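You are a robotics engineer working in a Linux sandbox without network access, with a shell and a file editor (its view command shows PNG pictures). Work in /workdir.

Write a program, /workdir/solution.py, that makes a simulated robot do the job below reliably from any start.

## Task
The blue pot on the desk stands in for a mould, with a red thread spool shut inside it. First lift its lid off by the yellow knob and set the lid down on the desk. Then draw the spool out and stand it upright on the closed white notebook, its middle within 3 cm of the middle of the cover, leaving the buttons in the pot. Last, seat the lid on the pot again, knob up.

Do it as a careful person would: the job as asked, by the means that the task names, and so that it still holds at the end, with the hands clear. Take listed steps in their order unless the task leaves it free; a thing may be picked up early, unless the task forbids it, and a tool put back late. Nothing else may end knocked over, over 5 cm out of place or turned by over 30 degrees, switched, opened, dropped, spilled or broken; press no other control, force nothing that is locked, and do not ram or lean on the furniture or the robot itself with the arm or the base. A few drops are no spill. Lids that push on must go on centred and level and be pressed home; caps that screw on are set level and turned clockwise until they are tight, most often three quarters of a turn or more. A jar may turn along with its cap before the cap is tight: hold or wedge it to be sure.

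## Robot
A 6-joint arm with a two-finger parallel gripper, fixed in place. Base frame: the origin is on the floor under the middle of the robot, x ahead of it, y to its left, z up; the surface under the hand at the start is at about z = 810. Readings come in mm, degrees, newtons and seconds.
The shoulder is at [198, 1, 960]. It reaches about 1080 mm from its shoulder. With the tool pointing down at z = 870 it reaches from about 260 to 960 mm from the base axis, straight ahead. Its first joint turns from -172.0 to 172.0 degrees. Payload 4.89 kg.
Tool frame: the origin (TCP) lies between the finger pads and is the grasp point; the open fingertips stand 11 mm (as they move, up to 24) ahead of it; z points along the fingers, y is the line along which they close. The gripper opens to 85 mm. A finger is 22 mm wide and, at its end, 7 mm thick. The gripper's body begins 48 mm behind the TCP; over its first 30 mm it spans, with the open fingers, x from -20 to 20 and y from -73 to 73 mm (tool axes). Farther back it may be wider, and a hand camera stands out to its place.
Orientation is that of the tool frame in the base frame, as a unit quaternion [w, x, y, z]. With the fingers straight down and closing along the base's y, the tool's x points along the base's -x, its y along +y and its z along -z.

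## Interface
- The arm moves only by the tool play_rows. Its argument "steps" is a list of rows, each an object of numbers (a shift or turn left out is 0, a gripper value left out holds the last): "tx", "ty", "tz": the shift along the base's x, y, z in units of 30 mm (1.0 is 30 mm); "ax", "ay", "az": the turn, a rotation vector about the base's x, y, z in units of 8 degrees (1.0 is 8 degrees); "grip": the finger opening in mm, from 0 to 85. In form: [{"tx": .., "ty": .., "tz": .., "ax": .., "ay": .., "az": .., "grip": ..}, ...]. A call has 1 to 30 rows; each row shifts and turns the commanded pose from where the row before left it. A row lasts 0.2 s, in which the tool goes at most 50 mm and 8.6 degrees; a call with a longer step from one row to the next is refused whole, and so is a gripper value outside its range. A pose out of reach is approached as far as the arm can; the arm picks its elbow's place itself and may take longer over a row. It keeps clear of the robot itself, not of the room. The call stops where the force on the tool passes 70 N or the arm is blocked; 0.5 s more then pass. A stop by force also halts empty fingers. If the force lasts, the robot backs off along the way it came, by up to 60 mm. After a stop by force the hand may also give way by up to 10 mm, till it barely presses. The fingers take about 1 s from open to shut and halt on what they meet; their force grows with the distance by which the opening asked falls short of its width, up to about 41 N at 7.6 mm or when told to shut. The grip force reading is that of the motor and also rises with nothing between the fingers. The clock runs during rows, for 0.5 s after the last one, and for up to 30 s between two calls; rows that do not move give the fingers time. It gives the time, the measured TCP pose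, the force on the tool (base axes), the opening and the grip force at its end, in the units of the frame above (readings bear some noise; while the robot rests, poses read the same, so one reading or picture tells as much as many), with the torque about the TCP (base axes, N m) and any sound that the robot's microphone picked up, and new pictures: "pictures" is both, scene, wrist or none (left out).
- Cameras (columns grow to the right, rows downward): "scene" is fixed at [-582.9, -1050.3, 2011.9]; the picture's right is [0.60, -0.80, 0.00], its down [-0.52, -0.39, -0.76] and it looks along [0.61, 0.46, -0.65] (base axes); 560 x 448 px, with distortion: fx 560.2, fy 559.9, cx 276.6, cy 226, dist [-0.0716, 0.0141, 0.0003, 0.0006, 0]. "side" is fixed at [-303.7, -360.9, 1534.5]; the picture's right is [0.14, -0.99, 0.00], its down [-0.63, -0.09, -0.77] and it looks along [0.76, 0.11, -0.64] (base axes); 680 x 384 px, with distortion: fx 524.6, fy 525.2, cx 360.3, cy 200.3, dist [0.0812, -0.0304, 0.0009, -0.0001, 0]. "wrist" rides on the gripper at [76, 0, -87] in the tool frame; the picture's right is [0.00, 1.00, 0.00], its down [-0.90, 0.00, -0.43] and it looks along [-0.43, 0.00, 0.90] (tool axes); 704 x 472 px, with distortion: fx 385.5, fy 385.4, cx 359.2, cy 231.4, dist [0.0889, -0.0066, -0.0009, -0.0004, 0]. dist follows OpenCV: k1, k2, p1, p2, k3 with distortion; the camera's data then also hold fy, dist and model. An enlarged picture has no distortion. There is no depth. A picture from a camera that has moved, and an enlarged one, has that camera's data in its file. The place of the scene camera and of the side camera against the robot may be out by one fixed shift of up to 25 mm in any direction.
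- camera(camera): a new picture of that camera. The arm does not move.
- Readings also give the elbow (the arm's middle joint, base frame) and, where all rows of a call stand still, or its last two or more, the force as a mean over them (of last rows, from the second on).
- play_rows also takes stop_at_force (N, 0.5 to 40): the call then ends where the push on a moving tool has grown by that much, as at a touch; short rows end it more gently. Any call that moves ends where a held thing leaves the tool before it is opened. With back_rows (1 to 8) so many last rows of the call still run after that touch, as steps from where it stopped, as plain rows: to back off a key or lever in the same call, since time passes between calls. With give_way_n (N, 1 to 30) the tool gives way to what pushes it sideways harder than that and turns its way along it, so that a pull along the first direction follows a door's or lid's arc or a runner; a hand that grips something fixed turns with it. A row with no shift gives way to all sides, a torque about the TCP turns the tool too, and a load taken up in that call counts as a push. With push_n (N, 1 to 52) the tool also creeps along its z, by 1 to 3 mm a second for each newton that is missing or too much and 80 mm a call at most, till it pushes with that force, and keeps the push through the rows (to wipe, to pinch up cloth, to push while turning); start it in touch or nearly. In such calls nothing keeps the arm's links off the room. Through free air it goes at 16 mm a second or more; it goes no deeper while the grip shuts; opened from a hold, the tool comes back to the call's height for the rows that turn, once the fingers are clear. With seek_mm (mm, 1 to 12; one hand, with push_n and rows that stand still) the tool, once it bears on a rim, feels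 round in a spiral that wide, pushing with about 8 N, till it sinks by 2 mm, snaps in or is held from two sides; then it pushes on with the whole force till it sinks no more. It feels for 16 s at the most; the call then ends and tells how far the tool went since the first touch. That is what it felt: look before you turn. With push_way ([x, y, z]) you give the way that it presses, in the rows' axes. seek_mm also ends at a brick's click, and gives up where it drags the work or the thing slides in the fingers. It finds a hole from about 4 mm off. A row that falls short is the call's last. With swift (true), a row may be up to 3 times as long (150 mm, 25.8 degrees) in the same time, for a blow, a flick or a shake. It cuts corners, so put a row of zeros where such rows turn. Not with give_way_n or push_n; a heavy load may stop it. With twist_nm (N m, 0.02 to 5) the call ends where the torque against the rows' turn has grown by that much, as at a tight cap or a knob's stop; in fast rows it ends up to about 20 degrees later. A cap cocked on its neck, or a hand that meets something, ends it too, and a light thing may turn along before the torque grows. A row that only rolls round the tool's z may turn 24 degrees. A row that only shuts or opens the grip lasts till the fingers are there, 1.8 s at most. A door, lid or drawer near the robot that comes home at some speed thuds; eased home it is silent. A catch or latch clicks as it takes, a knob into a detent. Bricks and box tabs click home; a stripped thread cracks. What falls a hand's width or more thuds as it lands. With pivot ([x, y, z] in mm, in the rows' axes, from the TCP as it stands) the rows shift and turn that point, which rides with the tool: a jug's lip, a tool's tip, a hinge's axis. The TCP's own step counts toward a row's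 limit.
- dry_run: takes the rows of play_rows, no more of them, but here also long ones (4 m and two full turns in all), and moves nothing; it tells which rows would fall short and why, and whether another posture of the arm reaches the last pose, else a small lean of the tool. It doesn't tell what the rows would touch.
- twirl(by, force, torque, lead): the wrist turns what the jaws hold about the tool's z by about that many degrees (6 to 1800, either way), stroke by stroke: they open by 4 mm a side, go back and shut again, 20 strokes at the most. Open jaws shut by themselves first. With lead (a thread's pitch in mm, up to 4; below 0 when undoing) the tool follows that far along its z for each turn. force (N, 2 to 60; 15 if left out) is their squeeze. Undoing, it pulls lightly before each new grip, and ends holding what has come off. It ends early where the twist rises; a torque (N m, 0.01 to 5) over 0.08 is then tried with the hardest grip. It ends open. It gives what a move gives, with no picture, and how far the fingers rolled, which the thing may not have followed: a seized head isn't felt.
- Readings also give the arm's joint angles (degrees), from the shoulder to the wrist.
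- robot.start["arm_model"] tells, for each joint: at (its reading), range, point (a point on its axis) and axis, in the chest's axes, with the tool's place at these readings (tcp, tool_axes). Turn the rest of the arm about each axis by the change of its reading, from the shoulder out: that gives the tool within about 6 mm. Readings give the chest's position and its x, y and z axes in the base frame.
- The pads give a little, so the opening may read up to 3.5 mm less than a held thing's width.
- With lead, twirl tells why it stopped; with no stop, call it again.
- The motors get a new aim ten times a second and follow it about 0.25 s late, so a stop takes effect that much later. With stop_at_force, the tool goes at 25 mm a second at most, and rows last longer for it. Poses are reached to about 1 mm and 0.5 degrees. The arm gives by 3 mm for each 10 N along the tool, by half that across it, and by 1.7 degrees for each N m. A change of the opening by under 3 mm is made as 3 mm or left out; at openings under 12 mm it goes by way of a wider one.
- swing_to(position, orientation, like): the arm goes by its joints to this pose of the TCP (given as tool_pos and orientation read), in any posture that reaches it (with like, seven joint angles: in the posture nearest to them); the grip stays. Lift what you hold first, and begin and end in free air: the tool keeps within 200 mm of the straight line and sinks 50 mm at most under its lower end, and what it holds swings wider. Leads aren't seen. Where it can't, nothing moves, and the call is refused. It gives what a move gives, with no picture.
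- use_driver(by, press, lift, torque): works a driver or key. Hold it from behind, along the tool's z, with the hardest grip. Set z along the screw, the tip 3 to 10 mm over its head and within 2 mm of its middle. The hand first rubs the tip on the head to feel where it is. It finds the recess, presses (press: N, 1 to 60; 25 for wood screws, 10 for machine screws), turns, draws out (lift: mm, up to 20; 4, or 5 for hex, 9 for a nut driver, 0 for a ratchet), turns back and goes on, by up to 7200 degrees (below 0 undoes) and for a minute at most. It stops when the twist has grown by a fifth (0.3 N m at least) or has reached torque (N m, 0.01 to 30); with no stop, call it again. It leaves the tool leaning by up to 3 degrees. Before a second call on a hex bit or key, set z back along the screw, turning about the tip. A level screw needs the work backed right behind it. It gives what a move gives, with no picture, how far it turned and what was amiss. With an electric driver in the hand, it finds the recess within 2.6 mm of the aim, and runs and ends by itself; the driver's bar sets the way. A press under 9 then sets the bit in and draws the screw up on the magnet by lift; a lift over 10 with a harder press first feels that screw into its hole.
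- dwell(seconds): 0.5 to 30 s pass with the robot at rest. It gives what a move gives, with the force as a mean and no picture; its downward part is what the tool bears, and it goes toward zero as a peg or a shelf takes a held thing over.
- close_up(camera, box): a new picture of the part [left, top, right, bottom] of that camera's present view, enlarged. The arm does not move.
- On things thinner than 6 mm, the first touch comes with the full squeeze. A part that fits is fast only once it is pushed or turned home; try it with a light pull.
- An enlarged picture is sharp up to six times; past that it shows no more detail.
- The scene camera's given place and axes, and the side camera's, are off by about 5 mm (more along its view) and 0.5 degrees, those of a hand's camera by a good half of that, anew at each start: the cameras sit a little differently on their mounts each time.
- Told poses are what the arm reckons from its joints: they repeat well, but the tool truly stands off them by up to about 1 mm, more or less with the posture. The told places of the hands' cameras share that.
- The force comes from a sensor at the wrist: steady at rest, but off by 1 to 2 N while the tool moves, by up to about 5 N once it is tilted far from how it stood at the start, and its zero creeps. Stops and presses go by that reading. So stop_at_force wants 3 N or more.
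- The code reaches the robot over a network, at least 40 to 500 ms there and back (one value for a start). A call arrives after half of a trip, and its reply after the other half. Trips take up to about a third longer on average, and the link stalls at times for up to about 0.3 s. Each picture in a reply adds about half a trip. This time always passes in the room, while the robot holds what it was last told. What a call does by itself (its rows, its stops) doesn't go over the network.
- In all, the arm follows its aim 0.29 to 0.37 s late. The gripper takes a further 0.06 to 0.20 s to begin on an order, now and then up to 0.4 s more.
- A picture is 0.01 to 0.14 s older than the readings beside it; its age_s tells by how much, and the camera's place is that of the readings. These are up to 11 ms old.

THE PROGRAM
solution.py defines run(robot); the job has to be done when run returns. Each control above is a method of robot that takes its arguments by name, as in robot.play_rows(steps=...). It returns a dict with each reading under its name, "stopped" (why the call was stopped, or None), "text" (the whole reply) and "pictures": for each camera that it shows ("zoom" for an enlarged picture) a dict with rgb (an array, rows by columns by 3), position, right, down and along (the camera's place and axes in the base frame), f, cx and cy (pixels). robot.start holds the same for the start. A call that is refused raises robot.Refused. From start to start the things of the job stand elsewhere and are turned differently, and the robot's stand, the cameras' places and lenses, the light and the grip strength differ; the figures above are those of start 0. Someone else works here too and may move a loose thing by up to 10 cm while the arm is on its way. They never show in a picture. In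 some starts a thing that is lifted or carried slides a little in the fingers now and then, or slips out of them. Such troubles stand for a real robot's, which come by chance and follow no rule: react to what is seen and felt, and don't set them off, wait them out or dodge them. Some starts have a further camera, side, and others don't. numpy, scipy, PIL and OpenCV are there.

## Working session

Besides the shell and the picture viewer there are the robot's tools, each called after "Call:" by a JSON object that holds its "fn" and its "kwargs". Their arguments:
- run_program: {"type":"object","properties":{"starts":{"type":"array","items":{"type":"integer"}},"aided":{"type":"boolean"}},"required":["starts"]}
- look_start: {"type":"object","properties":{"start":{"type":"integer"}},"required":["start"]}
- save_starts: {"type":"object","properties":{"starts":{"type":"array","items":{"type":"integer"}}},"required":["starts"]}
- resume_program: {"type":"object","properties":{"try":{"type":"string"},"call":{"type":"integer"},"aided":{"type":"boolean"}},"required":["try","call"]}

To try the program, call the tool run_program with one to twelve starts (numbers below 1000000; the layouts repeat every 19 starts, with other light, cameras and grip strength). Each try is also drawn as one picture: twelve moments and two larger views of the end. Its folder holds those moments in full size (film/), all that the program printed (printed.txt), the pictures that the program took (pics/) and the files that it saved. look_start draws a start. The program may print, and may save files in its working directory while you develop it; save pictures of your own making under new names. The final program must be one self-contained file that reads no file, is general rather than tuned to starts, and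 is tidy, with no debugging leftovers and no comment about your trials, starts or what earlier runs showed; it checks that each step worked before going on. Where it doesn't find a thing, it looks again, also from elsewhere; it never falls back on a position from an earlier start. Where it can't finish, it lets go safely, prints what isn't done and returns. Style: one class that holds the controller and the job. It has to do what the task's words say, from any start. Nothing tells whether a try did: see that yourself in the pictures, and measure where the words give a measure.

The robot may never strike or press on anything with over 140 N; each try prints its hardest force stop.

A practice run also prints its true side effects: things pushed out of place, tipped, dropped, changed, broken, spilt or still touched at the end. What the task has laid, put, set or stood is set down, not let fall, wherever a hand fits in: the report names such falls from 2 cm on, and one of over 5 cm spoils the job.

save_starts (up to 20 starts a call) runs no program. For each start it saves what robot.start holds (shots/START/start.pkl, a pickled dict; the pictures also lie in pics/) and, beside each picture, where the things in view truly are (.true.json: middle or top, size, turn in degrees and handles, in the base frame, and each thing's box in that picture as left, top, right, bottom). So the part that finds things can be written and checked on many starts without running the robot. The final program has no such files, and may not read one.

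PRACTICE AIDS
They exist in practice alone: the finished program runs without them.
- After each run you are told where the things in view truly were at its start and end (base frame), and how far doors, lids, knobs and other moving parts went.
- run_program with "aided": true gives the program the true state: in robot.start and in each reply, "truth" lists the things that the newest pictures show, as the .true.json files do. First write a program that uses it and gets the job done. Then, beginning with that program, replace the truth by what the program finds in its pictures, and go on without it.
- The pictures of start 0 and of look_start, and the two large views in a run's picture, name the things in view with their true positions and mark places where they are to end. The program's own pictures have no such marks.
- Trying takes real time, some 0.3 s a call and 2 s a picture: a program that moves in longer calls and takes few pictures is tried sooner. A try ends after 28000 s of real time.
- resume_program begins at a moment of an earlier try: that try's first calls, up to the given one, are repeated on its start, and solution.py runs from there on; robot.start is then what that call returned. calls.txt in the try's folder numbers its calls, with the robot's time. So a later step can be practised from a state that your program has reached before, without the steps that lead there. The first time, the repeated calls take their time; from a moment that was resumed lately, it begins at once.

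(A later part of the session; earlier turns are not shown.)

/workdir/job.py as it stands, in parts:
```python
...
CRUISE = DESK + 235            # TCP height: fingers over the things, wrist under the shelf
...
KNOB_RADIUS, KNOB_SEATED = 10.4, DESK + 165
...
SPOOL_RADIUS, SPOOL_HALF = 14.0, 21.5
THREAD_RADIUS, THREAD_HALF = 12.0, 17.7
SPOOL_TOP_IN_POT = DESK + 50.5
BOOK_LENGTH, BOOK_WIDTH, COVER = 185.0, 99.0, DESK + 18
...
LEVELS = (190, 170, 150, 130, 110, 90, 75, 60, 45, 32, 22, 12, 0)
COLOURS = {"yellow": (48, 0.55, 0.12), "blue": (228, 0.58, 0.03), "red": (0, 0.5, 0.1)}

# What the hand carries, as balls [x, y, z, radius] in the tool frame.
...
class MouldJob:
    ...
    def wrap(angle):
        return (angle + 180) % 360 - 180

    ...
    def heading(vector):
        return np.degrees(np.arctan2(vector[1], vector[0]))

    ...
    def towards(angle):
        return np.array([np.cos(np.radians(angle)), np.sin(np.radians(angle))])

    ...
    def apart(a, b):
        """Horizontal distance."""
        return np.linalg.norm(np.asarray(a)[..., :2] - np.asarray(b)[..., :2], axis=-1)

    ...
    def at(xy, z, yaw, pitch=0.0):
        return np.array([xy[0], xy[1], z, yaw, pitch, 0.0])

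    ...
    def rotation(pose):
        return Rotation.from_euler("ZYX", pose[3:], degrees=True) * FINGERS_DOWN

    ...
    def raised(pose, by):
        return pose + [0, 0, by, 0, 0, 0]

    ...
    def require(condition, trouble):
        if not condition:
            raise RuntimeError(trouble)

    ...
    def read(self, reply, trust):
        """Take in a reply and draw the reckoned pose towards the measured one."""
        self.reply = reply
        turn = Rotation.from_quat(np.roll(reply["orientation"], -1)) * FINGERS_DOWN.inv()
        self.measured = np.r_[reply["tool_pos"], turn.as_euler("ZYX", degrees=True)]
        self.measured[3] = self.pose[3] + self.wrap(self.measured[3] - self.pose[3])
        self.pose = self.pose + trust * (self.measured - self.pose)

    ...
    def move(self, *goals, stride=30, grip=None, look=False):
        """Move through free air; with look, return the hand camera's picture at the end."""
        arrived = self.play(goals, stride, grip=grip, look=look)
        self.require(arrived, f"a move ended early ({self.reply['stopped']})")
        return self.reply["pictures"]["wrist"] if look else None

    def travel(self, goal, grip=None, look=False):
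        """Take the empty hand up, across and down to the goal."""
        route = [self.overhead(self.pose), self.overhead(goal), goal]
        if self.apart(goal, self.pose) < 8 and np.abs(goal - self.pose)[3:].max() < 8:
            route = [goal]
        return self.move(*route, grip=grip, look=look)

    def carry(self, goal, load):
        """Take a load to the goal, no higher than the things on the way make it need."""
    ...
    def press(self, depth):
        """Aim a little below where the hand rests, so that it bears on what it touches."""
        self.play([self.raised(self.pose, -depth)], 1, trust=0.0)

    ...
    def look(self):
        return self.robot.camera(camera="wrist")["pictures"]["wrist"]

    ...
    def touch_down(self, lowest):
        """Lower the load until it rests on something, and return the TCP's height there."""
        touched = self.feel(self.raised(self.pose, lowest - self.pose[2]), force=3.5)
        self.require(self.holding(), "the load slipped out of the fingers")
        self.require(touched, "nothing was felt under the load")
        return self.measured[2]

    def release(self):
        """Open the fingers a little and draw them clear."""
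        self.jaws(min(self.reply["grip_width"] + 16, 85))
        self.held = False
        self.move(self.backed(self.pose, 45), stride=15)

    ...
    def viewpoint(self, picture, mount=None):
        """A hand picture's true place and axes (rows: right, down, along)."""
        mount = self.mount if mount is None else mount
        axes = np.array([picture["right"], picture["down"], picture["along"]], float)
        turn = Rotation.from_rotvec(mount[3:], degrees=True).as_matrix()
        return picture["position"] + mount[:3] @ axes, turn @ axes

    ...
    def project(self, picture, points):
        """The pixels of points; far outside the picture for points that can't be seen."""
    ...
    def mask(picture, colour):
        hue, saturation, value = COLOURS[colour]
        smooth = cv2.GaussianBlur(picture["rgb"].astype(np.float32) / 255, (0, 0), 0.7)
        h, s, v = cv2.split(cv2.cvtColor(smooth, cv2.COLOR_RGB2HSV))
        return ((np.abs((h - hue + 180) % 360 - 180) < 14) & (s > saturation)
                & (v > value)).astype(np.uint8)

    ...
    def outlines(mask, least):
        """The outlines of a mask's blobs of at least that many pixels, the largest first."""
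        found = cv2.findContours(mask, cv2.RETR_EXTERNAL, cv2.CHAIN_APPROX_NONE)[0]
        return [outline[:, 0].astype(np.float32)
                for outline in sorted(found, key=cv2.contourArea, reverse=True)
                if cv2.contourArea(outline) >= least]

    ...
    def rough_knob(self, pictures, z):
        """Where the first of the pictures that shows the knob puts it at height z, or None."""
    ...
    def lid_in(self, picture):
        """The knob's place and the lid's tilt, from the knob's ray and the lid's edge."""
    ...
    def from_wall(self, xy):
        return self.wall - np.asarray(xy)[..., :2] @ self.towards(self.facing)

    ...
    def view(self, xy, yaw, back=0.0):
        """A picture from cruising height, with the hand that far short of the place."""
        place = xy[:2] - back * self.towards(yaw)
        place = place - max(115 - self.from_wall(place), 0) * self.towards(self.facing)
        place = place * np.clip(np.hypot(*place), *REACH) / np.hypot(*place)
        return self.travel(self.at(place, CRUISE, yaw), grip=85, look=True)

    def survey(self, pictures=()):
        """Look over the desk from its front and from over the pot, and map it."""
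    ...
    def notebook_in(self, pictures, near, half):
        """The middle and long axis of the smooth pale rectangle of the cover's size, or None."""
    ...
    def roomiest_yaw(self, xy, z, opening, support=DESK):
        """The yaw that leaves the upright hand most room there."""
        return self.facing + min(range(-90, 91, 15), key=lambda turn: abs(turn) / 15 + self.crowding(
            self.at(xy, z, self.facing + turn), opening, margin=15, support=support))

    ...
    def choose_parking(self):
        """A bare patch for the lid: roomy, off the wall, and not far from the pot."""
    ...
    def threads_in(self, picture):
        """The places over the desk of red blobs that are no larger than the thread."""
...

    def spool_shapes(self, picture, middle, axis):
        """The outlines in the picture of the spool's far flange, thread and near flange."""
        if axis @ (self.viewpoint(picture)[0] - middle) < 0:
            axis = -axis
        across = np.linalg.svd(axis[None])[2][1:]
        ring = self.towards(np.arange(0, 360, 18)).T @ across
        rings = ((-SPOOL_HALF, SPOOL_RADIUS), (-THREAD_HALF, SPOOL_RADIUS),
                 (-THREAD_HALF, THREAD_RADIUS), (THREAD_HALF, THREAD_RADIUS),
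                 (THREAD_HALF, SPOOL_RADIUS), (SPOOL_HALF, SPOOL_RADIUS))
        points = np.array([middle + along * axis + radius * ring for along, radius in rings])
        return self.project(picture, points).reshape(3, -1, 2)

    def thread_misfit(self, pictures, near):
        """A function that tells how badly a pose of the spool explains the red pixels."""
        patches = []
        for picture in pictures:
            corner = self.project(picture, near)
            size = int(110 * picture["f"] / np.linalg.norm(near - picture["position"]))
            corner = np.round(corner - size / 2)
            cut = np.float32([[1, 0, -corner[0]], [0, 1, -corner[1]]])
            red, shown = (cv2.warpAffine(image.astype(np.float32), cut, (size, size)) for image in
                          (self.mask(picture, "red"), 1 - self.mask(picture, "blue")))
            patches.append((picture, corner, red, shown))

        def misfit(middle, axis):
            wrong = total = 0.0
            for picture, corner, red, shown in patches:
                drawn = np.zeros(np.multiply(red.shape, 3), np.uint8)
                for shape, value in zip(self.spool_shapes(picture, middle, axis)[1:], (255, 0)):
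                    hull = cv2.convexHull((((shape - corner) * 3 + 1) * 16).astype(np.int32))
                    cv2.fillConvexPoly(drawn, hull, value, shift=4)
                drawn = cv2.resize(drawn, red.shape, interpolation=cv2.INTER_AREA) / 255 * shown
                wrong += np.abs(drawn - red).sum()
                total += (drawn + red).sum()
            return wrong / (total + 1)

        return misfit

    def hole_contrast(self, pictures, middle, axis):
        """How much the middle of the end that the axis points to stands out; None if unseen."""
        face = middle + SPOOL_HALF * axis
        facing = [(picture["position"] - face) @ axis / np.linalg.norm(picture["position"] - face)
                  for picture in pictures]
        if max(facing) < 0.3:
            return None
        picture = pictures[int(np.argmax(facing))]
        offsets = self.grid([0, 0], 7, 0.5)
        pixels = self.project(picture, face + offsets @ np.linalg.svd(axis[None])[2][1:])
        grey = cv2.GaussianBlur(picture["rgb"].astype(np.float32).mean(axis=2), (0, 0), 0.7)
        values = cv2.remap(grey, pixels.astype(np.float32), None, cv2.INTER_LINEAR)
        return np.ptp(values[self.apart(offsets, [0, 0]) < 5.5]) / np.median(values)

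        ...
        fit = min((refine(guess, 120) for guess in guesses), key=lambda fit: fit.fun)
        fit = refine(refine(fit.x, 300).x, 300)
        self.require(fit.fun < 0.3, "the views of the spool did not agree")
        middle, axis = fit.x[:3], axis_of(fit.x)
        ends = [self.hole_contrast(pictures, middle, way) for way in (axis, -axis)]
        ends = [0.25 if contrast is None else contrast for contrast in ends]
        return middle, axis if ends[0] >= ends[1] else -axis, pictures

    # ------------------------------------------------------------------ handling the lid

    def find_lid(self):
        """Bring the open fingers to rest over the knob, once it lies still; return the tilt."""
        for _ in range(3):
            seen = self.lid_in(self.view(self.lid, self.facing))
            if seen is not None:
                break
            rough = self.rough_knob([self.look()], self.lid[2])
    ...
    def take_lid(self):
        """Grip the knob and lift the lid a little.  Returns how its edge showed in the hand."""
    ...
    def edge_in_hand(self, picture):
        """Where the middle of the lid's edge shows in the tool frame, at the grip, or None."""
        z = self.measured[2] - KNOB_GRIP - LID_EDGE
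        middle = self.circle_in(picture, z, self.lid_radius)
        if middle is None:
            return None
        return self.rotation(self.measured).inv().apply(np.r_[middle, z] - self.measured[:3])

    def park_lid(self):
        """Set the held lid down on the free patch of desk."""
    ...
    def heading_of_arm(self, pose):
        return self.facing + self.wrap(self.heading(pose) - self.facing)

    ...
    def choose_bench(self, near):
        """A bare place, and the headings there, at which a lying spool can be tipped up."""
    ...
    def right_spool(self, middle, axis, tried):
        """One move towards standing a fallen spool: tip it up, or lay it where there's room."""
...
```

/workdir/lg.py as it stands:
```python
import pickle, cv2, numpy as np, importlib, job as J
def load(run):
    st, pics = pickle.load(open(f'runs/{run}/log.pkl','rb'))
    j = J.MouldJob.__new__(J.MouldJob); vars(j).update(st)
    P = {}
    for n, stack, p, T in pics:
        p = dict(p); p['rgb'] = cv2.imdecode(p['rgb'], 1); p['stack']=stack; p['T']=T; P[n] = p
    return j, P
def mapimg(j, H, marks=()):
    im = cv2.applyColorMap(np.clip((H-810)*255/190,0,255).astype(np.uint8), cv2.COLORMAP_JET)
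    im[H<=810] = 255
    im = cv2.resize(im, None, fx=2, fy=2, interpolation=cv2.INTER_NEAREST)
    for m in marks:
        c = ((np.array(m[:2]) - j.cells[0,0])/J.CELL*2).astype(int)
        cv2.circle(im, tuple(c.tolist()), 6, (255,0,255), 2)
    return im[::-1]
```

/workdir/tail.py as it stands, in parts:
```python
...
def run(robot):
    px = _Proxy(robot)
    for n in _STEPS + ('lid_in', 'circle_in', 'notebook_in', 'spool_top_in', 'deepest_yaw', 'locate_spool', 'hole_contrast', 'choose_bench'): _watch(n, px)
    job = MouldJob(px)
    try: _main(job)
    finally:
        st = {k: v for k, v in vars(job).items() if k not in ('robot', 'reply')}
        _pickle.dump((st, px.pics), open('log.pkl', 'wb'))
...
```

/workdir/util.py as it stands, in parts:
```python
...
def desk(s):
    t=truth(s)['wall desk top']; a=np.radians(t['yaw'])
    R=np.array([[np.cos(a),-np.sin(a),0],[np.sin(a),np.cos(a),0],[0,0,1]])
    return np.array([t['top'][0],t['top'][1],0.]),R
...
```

View /workdir/v.png

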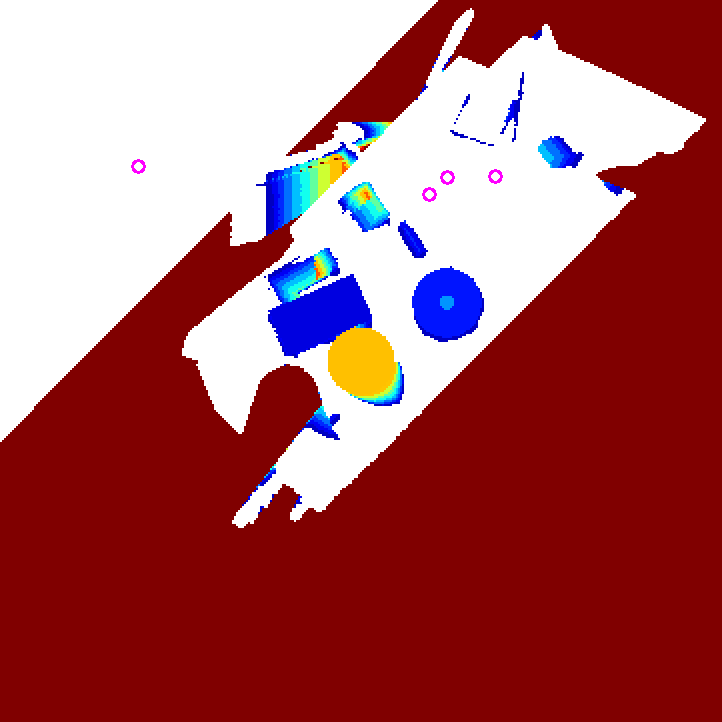

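```bash
cd /workdir; cat > t2.py <<'E'
from lg import *
j,P=load('011_start6')
rows=[]
for ns in ((57,58,59),(69,70,71),(113,114,115),(80,81,82),(135,136,137)):
    row=[]
    for n in ns:
        p=P[n]; t=p['T']['thread spool']; c=np.array(t['centre'],float)
        px=j.project(p,c); x,y=np.round(px).astype(int)
        crop=p['rgb'][y-36:y+36,x-36:x+36]; m=j.mask(p,'red')[y-36:y+36,x-36:x+36]
        a=cv2.resize(crop,None,fx=3,fy=3,interpolation=cv2.INTER_CUBIC)[...,::-1].copy()
        b=a.copy(); cs=cv2.findContours(cv2.resize(m,None,fx=3,fy=3,interpolation=0),0,1)[0]; cv2.drawContours(b,cs,-1,(0,255,0),1)
        row+= [a,b]
    print(t)
    rows.append(np.hstack(row))
cv2.imwrite('v.png',np.vstack(rows))
E
python3 t2.py
```

```text
{'name': 'thread spool', 'centre': [417.0, -286.0, 843.0], 'size': [28.0, 28.0, 43.0], 'yaw': 76.0, 'tilt': 90, 'foot_top_z': [827.0, 858.0]}
{'name': 'thread spool', 'centre': [588.0, -53.0, 824.0], 'size': [28.0, 28.0, 43.0], 'yaw': 135.0, 'tilt': 90, 'foot_top_z': [808.0, 840.0]}
{'name': 'thread spool', 'centre': [719.0, -19.0, 824.0], 'size': [28.0, 28.0, 43.0], 'yaw': 150.0, 'tilt': 90, 'foot_top_z': [807.0, 841.0]}
{'name': 'thread spool', 'centre': [582.0, -56.0, 831.0], 'size': [28.0, 28.0, 43.0], 'yaw': 54.0, 'tilt': 180, 'foot_top_z': [810.0, 853.0]}
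{'name': 'thread spool', 'centre': [718.0, -22.0, 831.0], 'size': [28.0, 28.0, 43.0], 'yaw': 72.0, 'tilt': 0, 'foot_top_z': [810.0, 853.0]}
```

View /workdir/v.png

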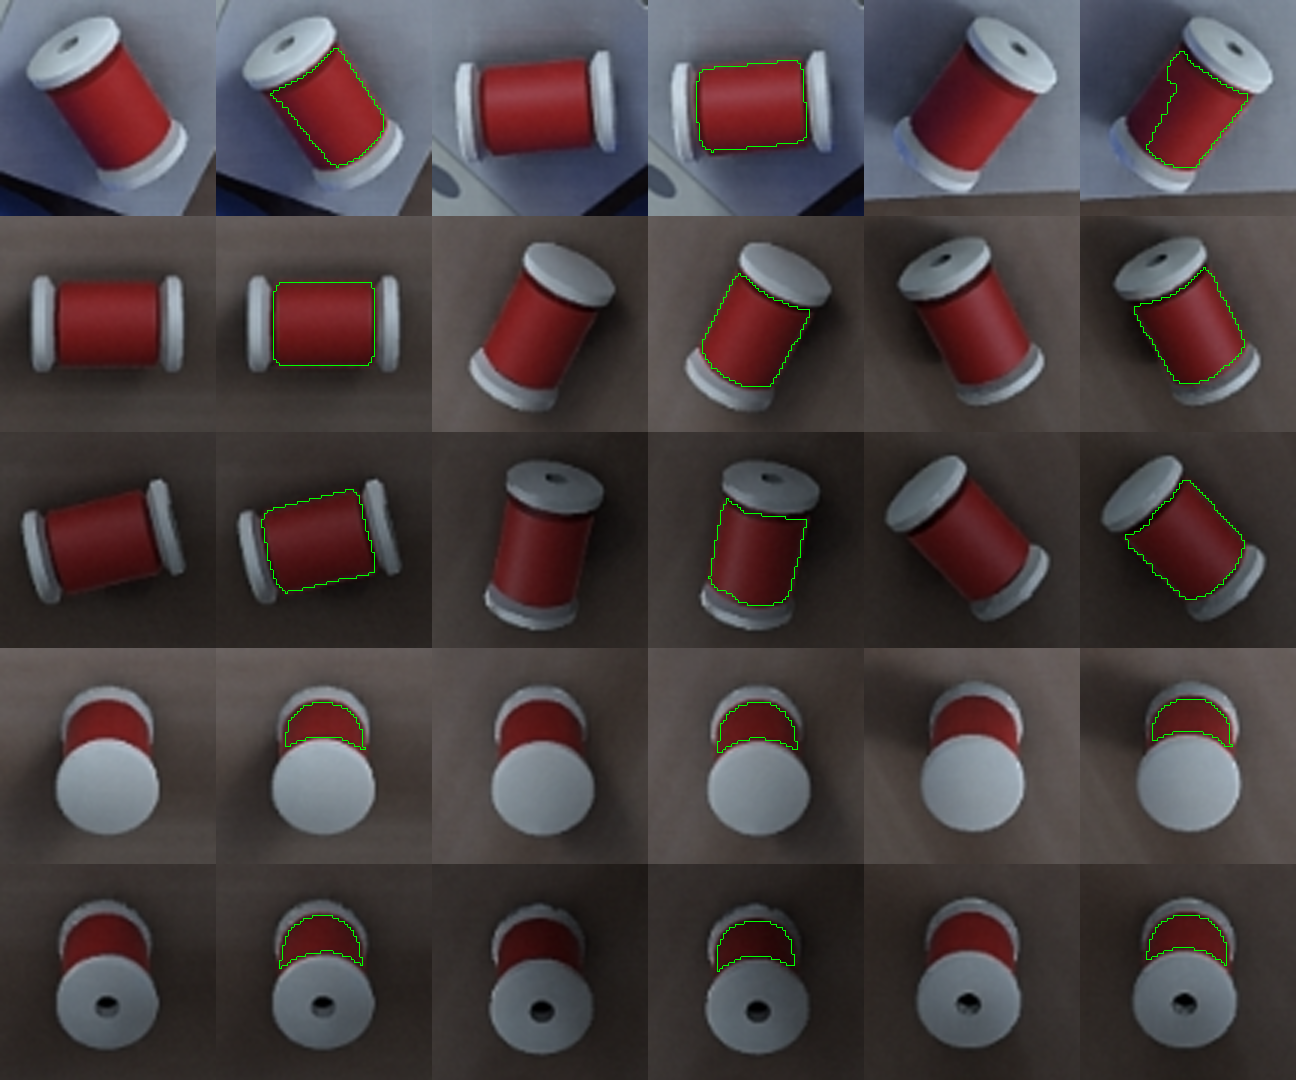

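```bash
cd /workdir; cat > t3.py <<'E'
from lg import *
import sys
from scipy.optimize import minimize
j,P=load('011_start6')
cases=[((57,58,59),166),((69,70,71),225),((113,114,115),60),((80,81,82),None),((135,136,137),None),((146,147,148),None)]
def mask(picture, colour):
    hue, saturation, value = J.COLOURS[colour]
    smooth = cv2.GaussianBlur(picture["rgb"].astype(np.float32) / 255, (0, 0), 0.7)
    h, s, v = cv2.split(cv2.cvtColor(smooth, cv2.COLOR_RGB2HSV))
    return ((np.abs((h - hue + 180) % 360 - 180) < (HW if colour=='red' else 14)) & (s > saturation) & (v > value)).astype(np.uint8)
j.mask=mask
def ax(g):
    a,e=g[3:]*4
    return np.r_[j.towards(a)*j.towards(e)[0], j.towards(e)[1]]
for HW,red,th,tr in ((14,(0,.5,.1),17.7,12),(22,(352,.45,.06),17.7,12),(22,(352,.45,.06),16.5,12),(22,(352,.45,.06),16.5,12.5),(22,(352,.45,.06),15.8,12.5),(22,(352,.52,.06),15.8,12.2)):
    J.COLOURS['red']=red; J.THREAD_HALF=th; J.THREAD_RADIUS=tr
    out=[]
    for ns,az in cases:
        pics=[P[n] for n in ns]; c=np.array(pics[0]['T']['thread spool']['centre'],float)
        f=j.thread_misfit(pics,c)
        g=np.r_[c,(az or 0)/4,(0 if az else 88)/4]
        for _ in range(2):
            r=minimize(lambda x:f(x[:3],ax(x)),g,method='Nelder-Mead',options=dict(initial_simplex=g+np.vstack([np.zeros(5),2*np.eye(5)]),maxfev=300)); g=r.x
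        a=ax(g); el=np.degrees(np.arcsin(a[2]))
        out.append(f"{np.round(g[:3]-c,1)} el{el:.0f} f{r.fun:.3f}")
    print(HW,red,th,tr,'\n  ',' | '.join(out))
E
python3 t3.py
```

```text
14 (0, 0.5, 0.1) 17.7 12 
   [-4.2  1.4 -1.4] el14 f0.115 | [-0.2  0.1 -0.3] el0 f0.099 | [ 1.3  0.7 -3.4] el14 f0.097 | [-0.7  0.2  3. ] el86 f0.100 | [-1.2 -0.6  1.9] el86 f0.095 | [-1.1  0.5  2.2] el84 f0.126
22 (352, 0.45, 0.06) 17.7 12 
   [-4.2  1.  -1.1] el13 f0.066 | [-0.2 -0.1 -0.5] el0 f0.101 | [ 1.3  0.4 -3.4] el12 f0.100 | [-0.2 -0.2  0.9] el86 f0.084 | [-1.1 -0.5  1.9] el87 f0.079 | [-0.9  0.2  1.3] el86 f0.102
22 (352, 0.45, 0.06) 16.5 12 
   [-2.9  0.8 -1.5] el6 f0.043 | [-0.  -0.8 -2.5] el0 f0.066 | [ 0.9  0.3 -2.2] el7 f0.076 | [-0.6 -0.2  1.6] el87 f0.060 | [-0.8 -0.7  1.2] el87 f0.059 | [-0.8  0.2  0.7] el87 f0.079
22 (352, 0.45, 0.06) 16.5 12.5 
   [-3.   0.6 -1.9] el7 f0.054 | [-0.2 -1.  -2.3] el0 f0.060 | [ 1.   0.2 -3. ] el8 f0.064 | [-0.  -0.2  1.5] el87 f0.089 | [-0.8 -1.   2. ] el87 f0.089 | [-0.7 -0.1  1.1] el86 f0.108
22 (352, 0.45, 0.06) 15.8 12.5 
   [-2.3  0.3 -2.8] el5 f0.041 | [-0.  -1.3 -3.3] el1 f0.041 | [ 0.9 -0.5 -3.6] el5 f0.048 | [-0.1 -0.2  1.7] el87 f0.075 | [-0.7 -0.9  1.4] el87 f0.070 | [-0.4 -0.1  0.5] el87 f0.099
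22 (352, 0.52, 0.06) 15.8 12.2 
   [-2.5  0.5 -2.3] el5 f0.037 | [-0.2 -1.1 -2.8] el1 f0.044 | [ 0.8 -0.2 -2.9] el6 f0.047 | [-0.2 -0.3  1.4] el87 f0.080 | [-0.7 -0.7  1.1] el87 f0.072 | [-0.4 -0.   0.5] el86 f0.117
```

```bash
cd /workdir; python3 - <<'E'
import re
s=open('job.py').read()
def rep(a,b,c=1):
    global s
    assert s.count(a)==c,(a,s.count(a))
    s=s.replace(a,b)
rep('''THREAD_RADIUS, THREAD_HALF = 12.0, 17.7
''','''THREAD_RADIUS, THREAD_HALF, FLANGE = 12.1, 16.2, 4.0
''')
rep('''COLOURS = {"yellow": (48, 0.55, 0.12), "blue": (228, 0.58, 0.03), "red": (0, 0.5, 0.1)}
''','''# Hue, its tolerance, least saturation and least value.
COLOURS = {"yellow": (48, 14, 0.55, 0.12), "blue": (228, 14, 0.58, 0.03),
           "red": (352, 22, 0.5, 0.07)}
''')
rep('''        hue, saturation, value = COLOURS[colour]''','''        hue, tolerance, saturation, value = COLOURS[colour]''')
rep('''% 360 - 180) < 14) & (s > saturation)''','''% 360 - 180) < tolerance) & (s > saturation)''')
a=s.index('    def spool_shapes'); b=s.index('    def thread_misfit')
s=s[:a]+'''    def spool_shapes(self, picture, middle, axis):
        """Points in the picture that span the thread, and the flange that hides part of it."""
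        if axis @ (self.viewpoint(picture)[0] - middle) < 0:
            axis = -axis
        ring = self.towards(np.arange(0, 360, 18)).T @ np.linalg.svd(axis[None])[2][1:]
        rings = ((-THREAD_HALF, THREAD_RADIUS), (THREAD_HALF, THREAD_RADIUS),
                 (SPOOL_HALF - FLANGE, SPOOL_RADIUS), (SPOOL_HALF, SPOOL_RADIUS))
        points = np.array([middle + along * axis + radius * ring for along, radius in rings])
        return self.project(picture, points).reshape(2, -1, 2)

'''+s[b:]
rep("self.spool_shapes(picture, middle, axis)[1:]","self.spool_shapes(picture, middle, axis)")
a=s.index('    def hole_contrast'); b=s.index('    # ------------------------------------------------------------------ handling the lid')
s=s[:a]+'''    def hole_evidence(self, pictures, face, axis):
        """Above zero if that end of the spool shows a hole, below if it's plain, zero if unseen."""
        scores = []
        for picture in pictures:
            sight = picture["position"] - face
            if sight @ axis > 0.25 * np.linalg.norm(sight):
                size = int(5 * picture["f"] / np.linalg.norm(sight)) * 2 + 1
                disc = cv2.getStructuringElement(cv2.MORPH_ELLIPSE, (size, size))
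                green = cv2.GaussianBlur(picture["rgb"][..., 1].astype(np.float32), (0, 0), 0.7)
                filled = cv2.morphologyEx(green, cv2.MORPH_CLOSE, disc)
                pixel = tuple(self.project(picture, face).tolist())
                dip, pale = (cv2.getRectSubPix(image, (size, size), pixel)[disc > 0].max()
                             for image in (filled - green, filled))
                scores.append(dip / pale - 0.25)
        return max(scores, default=0.0)

    def fit_spool(self, pictures, near):
        """The middle and axis that explain the pictures best, favouring poses of plain rest."""
        misfit = self.thread_misfit(pictures, near)

        def axis_of(pose):
            level, rise = self.towards(4 * pose[4])
            return np.r_[level * self.towards(4 * pose[2]), rise]

        def refine(pose, free, steps):
            """Vary the first so many of x, y, azimuth / 4, z and elevation / 4."""
            def cost(values):
                trial = np.r_[values, pose[free:]]
                return misfit(trial[[0, 1, 3]], axis_of(trial))
            simplex = pose[:free] + np.vstack([np.zeros(free), 4 * np.eye(free)])
            fit = minimize(cost, pose[:free], method="Nelder-Mead",
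                           options={"initial_simplex": simplex, "maxfev": steps})
            return fit.fun, np.r_[fit.x, pose[free:]]

        ahead = near[:2] + 10 * self.towards(self.facing)
        fits = [refine(np.r_[ahead, 0, z + SPOOL_HALF, 90 / 4], 2, 60) for z in (DESK, COVER)]
        fits += [refine(np.r_[near[:2], azimuth / 4, z + SPOOL_RADIUS, 0], 3, 90)
                 for z in (DESK, COVER) for azimuth in (0, 60, 120)]
        fits.sort(key=lambda fit: fit[0])
        leaning = [refine(refine(pose, 5, 200)[1], 5, 200) for _, pose in fits[:3]]
        error, pose = min(fits + [(error + 0.06, pose) for error, pose in leaning],
                          key=lambda fit: fit[0])
        self.require(error < 0.35, "the views of the spool did not agree")
        return pose[[0, 1, 3]], axis_of(pose)

    def locate_spool(self, near):
        """The spool's middle, its axis (towards the end with the hole) and the views of it."""
        pictures, places = [], []
        for turn in (0, -65, 65, -110, 110):
            picture = self.view(near, self.facing + turn, back=70)
            seen = [place for place in self.threads_in(picture) if self.apart(place, near) < 130]
            if seen:
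                near = seen[0]
                pictures.append(picture)
                places.append(near)
            if len(pictures) == 3:
                break
        self.require(len(pictures) >= 2, "the spool was not seen from two sides")
        middle, axis = self.fit_spool(pictures, np.mean(places, axis=0))
        axis = max((axis, -axis), key=lambda way:
                   self.hole_evidence(pictures, middle + SPOOL_HALF * way, way))
        return middle, axis, pictures

'''+s[b:]
open('job.py','w').write(s)
E
cat > t4.py <<'E'
from lg import *
import time
np.set_printoptions(precision=2,suppress=True)
def go(j,pics):
    T=pics[0]['T'].get('thread spool'); c=np.array(T['centre'],float)
    places=[[q for q in j.threads_in(p) if j.apart(q,c)<130] for p in pics]
    n=[len(j.threads_in(p)) for p in pics]
    t=time.time(); m,a=j.fit_spool(pics,np.mean([q[0] for q in places],axis=0)); t=time.time()-t
    print(n,T['tilt'],m-c,a,'err %.3f'%j.thread_misfit(pics,m)(m,a),'hole',np.array([j.hole_evidence(pics,m+21.5*w,w) for w in (a,-a)]),'%.1fs'%t)
j,P=load('011_start6')
for ns in ((57,58,59),(69,70,71),(113,114,115),(80,81,82),(91,92,93),(135,136,137)): go(j,[P[n] for n in ns])
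for s in (2,4,5,7,8,9,12,16,17,18):
    j,P=load(f'011_start{s}'); ns=[n for n in P if 'locate' in P[n]['stack']]
    go(j,[P[n] for n in ns[:3]])
    print('   false threads',sum(len([q for q in j.threads_in(p) if 'thread spool' not in p['T'] or j.apart(q,p['T']['thread spool']['centre'])>60]) for p in P.values() if p['rgb'].shape[1]==704 and 'survey' in p['stack']),end='')
E
python3 t4.py
```

```text
[1, 1, 1] 90 [-0.28  0.15 -1.  ] [ 0.97 -0.24  0.  ] err 0.080 hole [0.   0.24] 1.1s
[1, 1, 1] 90 [-0.62 -0.36  0.  ] [0.71 0.71 0.  ] err 0.073 hole [-0.24  0.09] 1.0s
[1, 1, 1] 90 [-0.68 -1.24  0.  ] [0.51 0.86 0.  ] err 0.083 hole [ 0.13 -0.21] 1.1s
[1, 2, 1] 180 [-0.43 -0.2   0.5 ] [0. 0. 1.] err 0.137 hole [-0.25  0.  ] 1.1s
[1, 2, 1] 180 [-0.45 -1.19  0.5 ] [0. 0. 1.] err 0.132 hole [-0.24  0.  ] 1.1s
[1, 1, 1] 0 [-0.94 -0.77  0.5 ] [0. 0. 1.] err 0.126 hole [0.6 0. ] 1.1s
[1, 1, 1] 0 [ 0.14  0.17 -0.5 ] [0. 0. 1.] err 0.165 hole [0.67 0.  ] 1.1s
   false threads 0[1, 1, 1] 0 [0.56 0.41 1.94] [-0.08  0.06  0.99] err 0.152 hole [0.57 0.  ] 1.1s
   false threads 0[1, 1, 1] 0 [ 0.51  0.14 -0.5 ] [0. 0. 1.] err 0.149 hole [0.63 0.  ] 1.0s
   false threads 0[1, 1, 1] 0 [ 0.24 -1.19 -0.5 ] [0. 0. 1.] err 0.176 hole [0.62 0.  ] 1.1s
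   false threads 0[1, 1, 1] 0 [ 0.27 -0.47 -0.5 ] [0. 0. 1.] err 0.221 hole [0.58 0.  ] 1.0s
   false threads 0[1, 1, 1] 0 [-0.31  0.15 -0.5 ] [0. 0. 1.] err 0.179 hole [0.61 0.  ] 1.1s
   false threads 0[1, 1, 1] 0 [-0.36  0.97 -0.5 ] [0. 0. 1.] err 0.179 hole [0.64 0.  ] 1.0s
   false threads 0[1, 1, 1] 0 [ 0.44  0.1  -0.5 ] [0. 0. 1.] err 0.177 hole [0.62 0.  ] 1.1s
   false threads 0[1, 1, 1] 0 [-0.69 -0.07 -0.5 ] [0. 0. 1.] err 0.186 hole [0.61 0.  ] 1.0s
   false threads 0[1, 1, 1] 0 [-0.45 -0.05 -0.5 ] [0. 0. 1.] err 0.132 hole [0.68 0.  ] 1.0s
   false threads 0
```

```bash
cd /workdir; cat > t5.py <<'E'
from lg import *
np.set_printoptions(precision=2,suppress=True)
sets=[]
j,P=load('011_start6')
for n in (81,92): print(j.threads_in(P[n]), [ (o.mean(0),len(o)) for o in j.outlines(j.mask(P[n],'red'),25)])
im=P[81]['rgb'][...,::-1].copy(); im[j.mask(P[81],'red')>0]=(0,255,0); cv2.imwrite('v.png',im)
for ns in ((57,58,59),(69,70,71),(113,114,115),(80,81,82),(135,136,137)): sets.append((j,[P[n] for n in ns]))
for s in (2,4,8,9):
    j,P=load(f'011_start{s}'); ns=[n for n in P if 'locate' in P[n]['stack']]; sets.append((j,[P[n] for n in ns[:3]]))
for tr,th,fl,sr in ((12.1,16.2,4,14),(11.7,16.2,4,14),(11.7,16.2,4,14.4),(11.7,16.0,5,14.2),(11.4,16.0,5,14.2)):
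    J.THREAD_RADIUS,J.THREAD_HALF,J.FLANGE,J.SPOOL_RADIUS=tr,th,fl,sr
    e=[]
    for j,pics in sets:
        c=np.array(pics[0]['T']['thread spool']['centre'],float); m,a=j.fit_spool(pics,c+[3,3,0]); e.append(j.thread_misfit(pics,m)(m,a))
    print(tr,th,fl,sr,np.array(e))
E
python3 t5.py
```

```text
[array([584.92, -46.72, 832.  ]), array([332.5 , -79.62, 832.  ])] [(array([366.78, 229.43], dtype=float32), 69), (array([128.31, 337.44], dtype=float32), 52)]
[array([622.42, -12.3 , 832.  ]), array([353.42, -58.04, 832.  ])] [(array([367.82, 229.28], dtype=float32), 67), (array([122.61, 353.48], dtype=float32), 44)]
12.1 16.2 4 14 [0.08 0.07 0.08 0.14 0.13 0.16 0.15 0.22 0.18]
11.7 16.2 4 14 [0.07 0.08 0.09 0.11 0.1  0.13 0.18 0.19 0.15]
11.7 16.2 4 14.4 [0.07 0.08 0.09 0.09 0.08 0.12 0.16 0.17 0.13]
11.7 16.0 5 14.2 [0.06 0.07 0.08 0.07 0.07 0.11 0.15 0.16 0.13]
11.4 16.0 5 14.2 [0.06 0.08 0.09 0.06 0.06 0.09 0.12 0.13 0.11]
```

View /workdir/v.png

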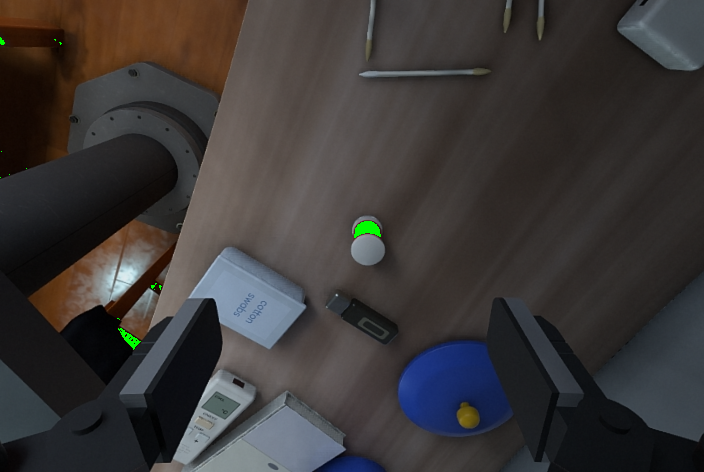

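```bash
cd /workdir; cat > ed.py <<'E'
s=open('job.py').read()
def rep(a,b,c=1):
    global s
    assert s.count(a)==c,(a,s.count(a))
    s=s.replace(a,b)
def between(a,b,new):
    global s
    i=s.index(a); k=s.index(b,i); s=s[:i]+new+s[k:]
def save():
    open('job.py','w').write(s); open('solution.py','w').write(s+open('tail.py').read())
    compile(s,'job','exec')
    for n,l in enumerate(s.split('\n')):
        if len(l)>100: print('long',n+1,len(l))
E
python3 - <<'E'
import ed
from ed import rep, between, save
rep('12.1, 16.2, 4.0','11.6, 16.0, 5.0')
rep('"red": (352, 22, 0.5, 0.07)','"red": (349, 19, 0.5, 0.07)')
rep('''        self.read(robot.start, 1.0)
''','''        self.read(robot.start, 1.0)
        self.home = self.pose
''')
rep('''        self.held = False
        self.pot = self.lid''','''        self.held = False
        self.failed_grasps = set()
        self.pot = self.lid''')
rep('''        depths = hull @ self.towards(self.facing)
        self.wall = self.wall or depths.max()
        self.heights[self.cells @ self.towards(self.facing) < depths.min() + 15] = 0
        self.heights += DESK
''','''            self.wall = (hull @ self.towards(self.facing)).max()
        depths = self.from_wall(self.cells)
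        self.heights[(depths > np.percentile(depths[self.bare], 93)) & (self.heights > 32)] = 32
        self.heights += DESK
''')
rep('''        hull = cv2.convexHull(self.cells[self.bare].astype(np.float32))[:, 0]
        if self.wall is None:
            bearing = self.pose[3] + self.wrap(self.heading(self.pot) - self.pose[3])
            angles = bearing + np.arange(-50, 50, 0.5)
''','''        if self.wall is None:
            hull = cv2.convexHull(self.cells[self.bare].astype(np.float32))[:, 0]
            angles = self.heading(self.pot) + np.arange(-50, 50, 0.5)
''')
rep('''        self.things = np.where(self.on_notebook(self.cells), COVER, self.heights)
''','''        self.heights[self.on_notebook(self.cells)] = COVER
        self.things = self.heights.copy()
''')
rep('''        if abs(pose[3] - self.heading_of_arm(pose)) > 140:''','''        if abs(pose[3] - self.heading(pose)) > 140:''')
between('    def heading_of_arm','    def take_spool','')
between('    def find_things','        first = self.move(','''    def search_knob(self):
        """The seated knob's rough place, from any camera, with the arm at one place or another."""
        names = [name for name in ("wrist", "side", "scene") if name in self.robot.start["pictures"]]
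        bearings = self.heading(self.home) + np.array([0, 30, 60, 90, -30])
        for station in [self.home] + [self.at(420 * self.towards(b), CRUISE, b) for b in bearings]:
            self.travel(station, grip=85)
            knob = self.rough_knob((self.robot.camera(camera=name)["pictures"][name]
                                    for name in names), KNOB_SEATED)
            if knob is not None:
                return knob
        raise RuntimeError("the pot was not found")

    def find_things(self):
        """Find the pot, calibrate the hand's camera on its knob, and map the desk."""
        self.mount = np.zeros(6)
        knob = self.search_knob()
        yaw = self.heading(knob)
''')
rep('''        first = self.move(self.at(knob[:2] - 110 * self.towards(yaw), CRUISE, yaw), look=True)''',
    '''        first = self.travel(self.at(knob[:2] - 110 * self.towards(yaw), CRUISE, yaw), look=True)''')
rep('''        self.carry(self.at(self.parking, rest + 16, self.roomiest_yaw(self.parking, rest, 45)),''',
    '''        self.carry(self.at(self.parking, rest + 26, self.roomiest_yaw(self.parking, rest, 45)),''')
rep('''        self.find_lid()
        self.take_lid()
        self.park_lid()
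''','''        tilt = self.find_lid()
        if tilt < 3 and abs(self.lid[2] - KNOB_SEATED) < 3 and self.apart(self.lid, self.pot) > 8:
            self.pot = self.lid[:2]
            self.find_notebook(self.survey(), self.book, 150)
            self.choose_parking()
            self.find_lid()
        self.take_lid()
        self.park_lid()
''')
rep('''    def on_notebook(self, xy):''','''    def find_notebook(self, pictures, near, half):
        """Take the notebook's place from the pictures.  False if they don't show it."""
        book = self.notebook_in(pictures, near, half)
        self.book = self.book if book is None else book
        return book is not None

    def on_notebook(self, xy):''')
rep('''        book = self.notebook_in(pictures, self.book, 150)
        self.book = self.book if book is None else book
''','''        self.find_notebook(pictures, self.book, 150)
''')
rep('''        self.book = self.notebook_in(self.survey(views), self.pot, 600)
        self.require(self.book is not None, "the notebook was not found")
''','''        self.require(self.find_notebook(self.survey(views), self.pot, 600),
                     "the notebook was not found")
''')
rep('''        book = self.notebook_in([self.view(self.book, self.facing)], self.book, 110)
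        self.book = self.book if book is None else book
''','''        if not self.find_notebook([self.view(self.book, self.facing)], self.book, 110):
            self.require(self.find_notebook(self.survey(), self.pot, 600), "the notebook is gone")
''')
rep('''        book = self.notebook_in(pictures, self.book, 110)
        self.require(book is not None, "the notebook was not seen under the spool")
        self.book = book
        self.require(axis[2] > 0.95, "the spool does not stand upright")
        self.require(self.apart(middle, book) < 20,''','''        self.require(self.find_notebook(pictures, self.book, 110),
                     "the notebook was not seen under the spool")
        self.require(axis[2] > 0.95, "the spool does not stand upright")
        self.require(self.apart(middle, self.book) < 20,''')
rep('''            book = self.notebook_in([picture], self.book, 110)
            if book is None or self.apart(book, self.book) < 8:
                break
            self.book = book
''','''            self.find_notebook([picture], self.book, 110)
            if self.apart(self.book, self.pose) < 8:
                break
''')
between('        slid = self.rotation(self.measured).apply(edge - edge_at_rest)','        self.release()\n        seen = self.lid_in(self.look())\n        self.require(seen is not None, "the lid was not seen on the pot")','''        for _ in range(3):
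            slid = self.rotation(self.measured).apply(edge - edge_at_rest)
            self.move(self.raised(self.pose, max(rest + 6 - self.pose[2], 0)),
                      self.at(self.pot - slid[:2], rest + 8, self.facing))
            if self.touch_down(rest - 8) < rest + 5:
                self.press(2.5)
            edge = self.edge_in_hand(self.look())
            if edge is None:
                break
            slid = self.rotation(self.measured).apply(edge - edge_at_rest)
            if self.apart(self.measured[:3] + slid, self.pot) < 1.6:
                break
''')
rep('''    def right_spool(self, middle, axis, tried):''','''    def right_spool(self, middle, axis):''')
rep('''        headings = range(0, 180, 30) if elevation < -60 else [self.heading(axis)]''',
    '''        headings = self.facing + np.arange(0, 360, 30) if elevation < -60 else [self.heading(axis)]''')
rep('''        if cost < 3 and not -60 < elevation < -6 and "swing" not in tried:
''','''        bench_cost, bench = self.choose_bench(middle)
        tried = self.failed_grasps
        if cost < bench_cost + 3 and not -60 < elevation < -6 and "swing" not in tried:
''')
rep('''            bench = self.choose_bench(middle)
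''','')
rep('''        return min(options, key=lambda option: option[0])[1]
''','''        return min(options, key=lambda option: option[0])
''')
rep('''"""A bare place, and the headings there, at which a lying spool can be tipped up."""''','''"""The crowding at, and the place of, a bare patch where a spool can be tipped up."""''')
rep("self.right_spool(middle, axis, self.tried)","self.right_spool(middle, axis)")
rep('''        self.tried = set()
''','')
rep('''        for _ in range(6):
            middle, axis, views''','''        for _ in range(8):
            middle, axis, views''')
save()
E
sed -i "s/'hole_contrast', /'hole_evidence', /" tail.py; cat job.py tail.py > solution.py
cat > t6.py <<'E'
from lg import *
for s in (2,3,4,5,6,7,8,9,12,16,17,18):
    if s==3: continue
    j,P=load(f'011_start{s}'); c=0; miss=0
    for n,p in P.items():
        if p['rgb'].shape[1]!=704: continue
        th=j.threads_in(p); T=p['T'].get('thread spool')
        c+=len([q for q in th if T is None or j.apart(q,T['centre'])>60])
        if 'locate' in p['stack'] and not th: miss+=1
    print(s,'false',c,'miss',miss,end='; ')
E
python3 t6.py
```

```text
long 540 101
long 551 102
long 933 101
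2 false 0 miss 0; 4 false 0 miss 0; 5 false 0 miss 0; 6 false 0 miss 0; 7 false 0 miss 0; 8 false 0 miss 0; 9 false 0 miss 0; 12 false 0 miss 0; 16 false 0 miss 0; 17 false 0 miss 0; 18 false 0 miss 0; 
```

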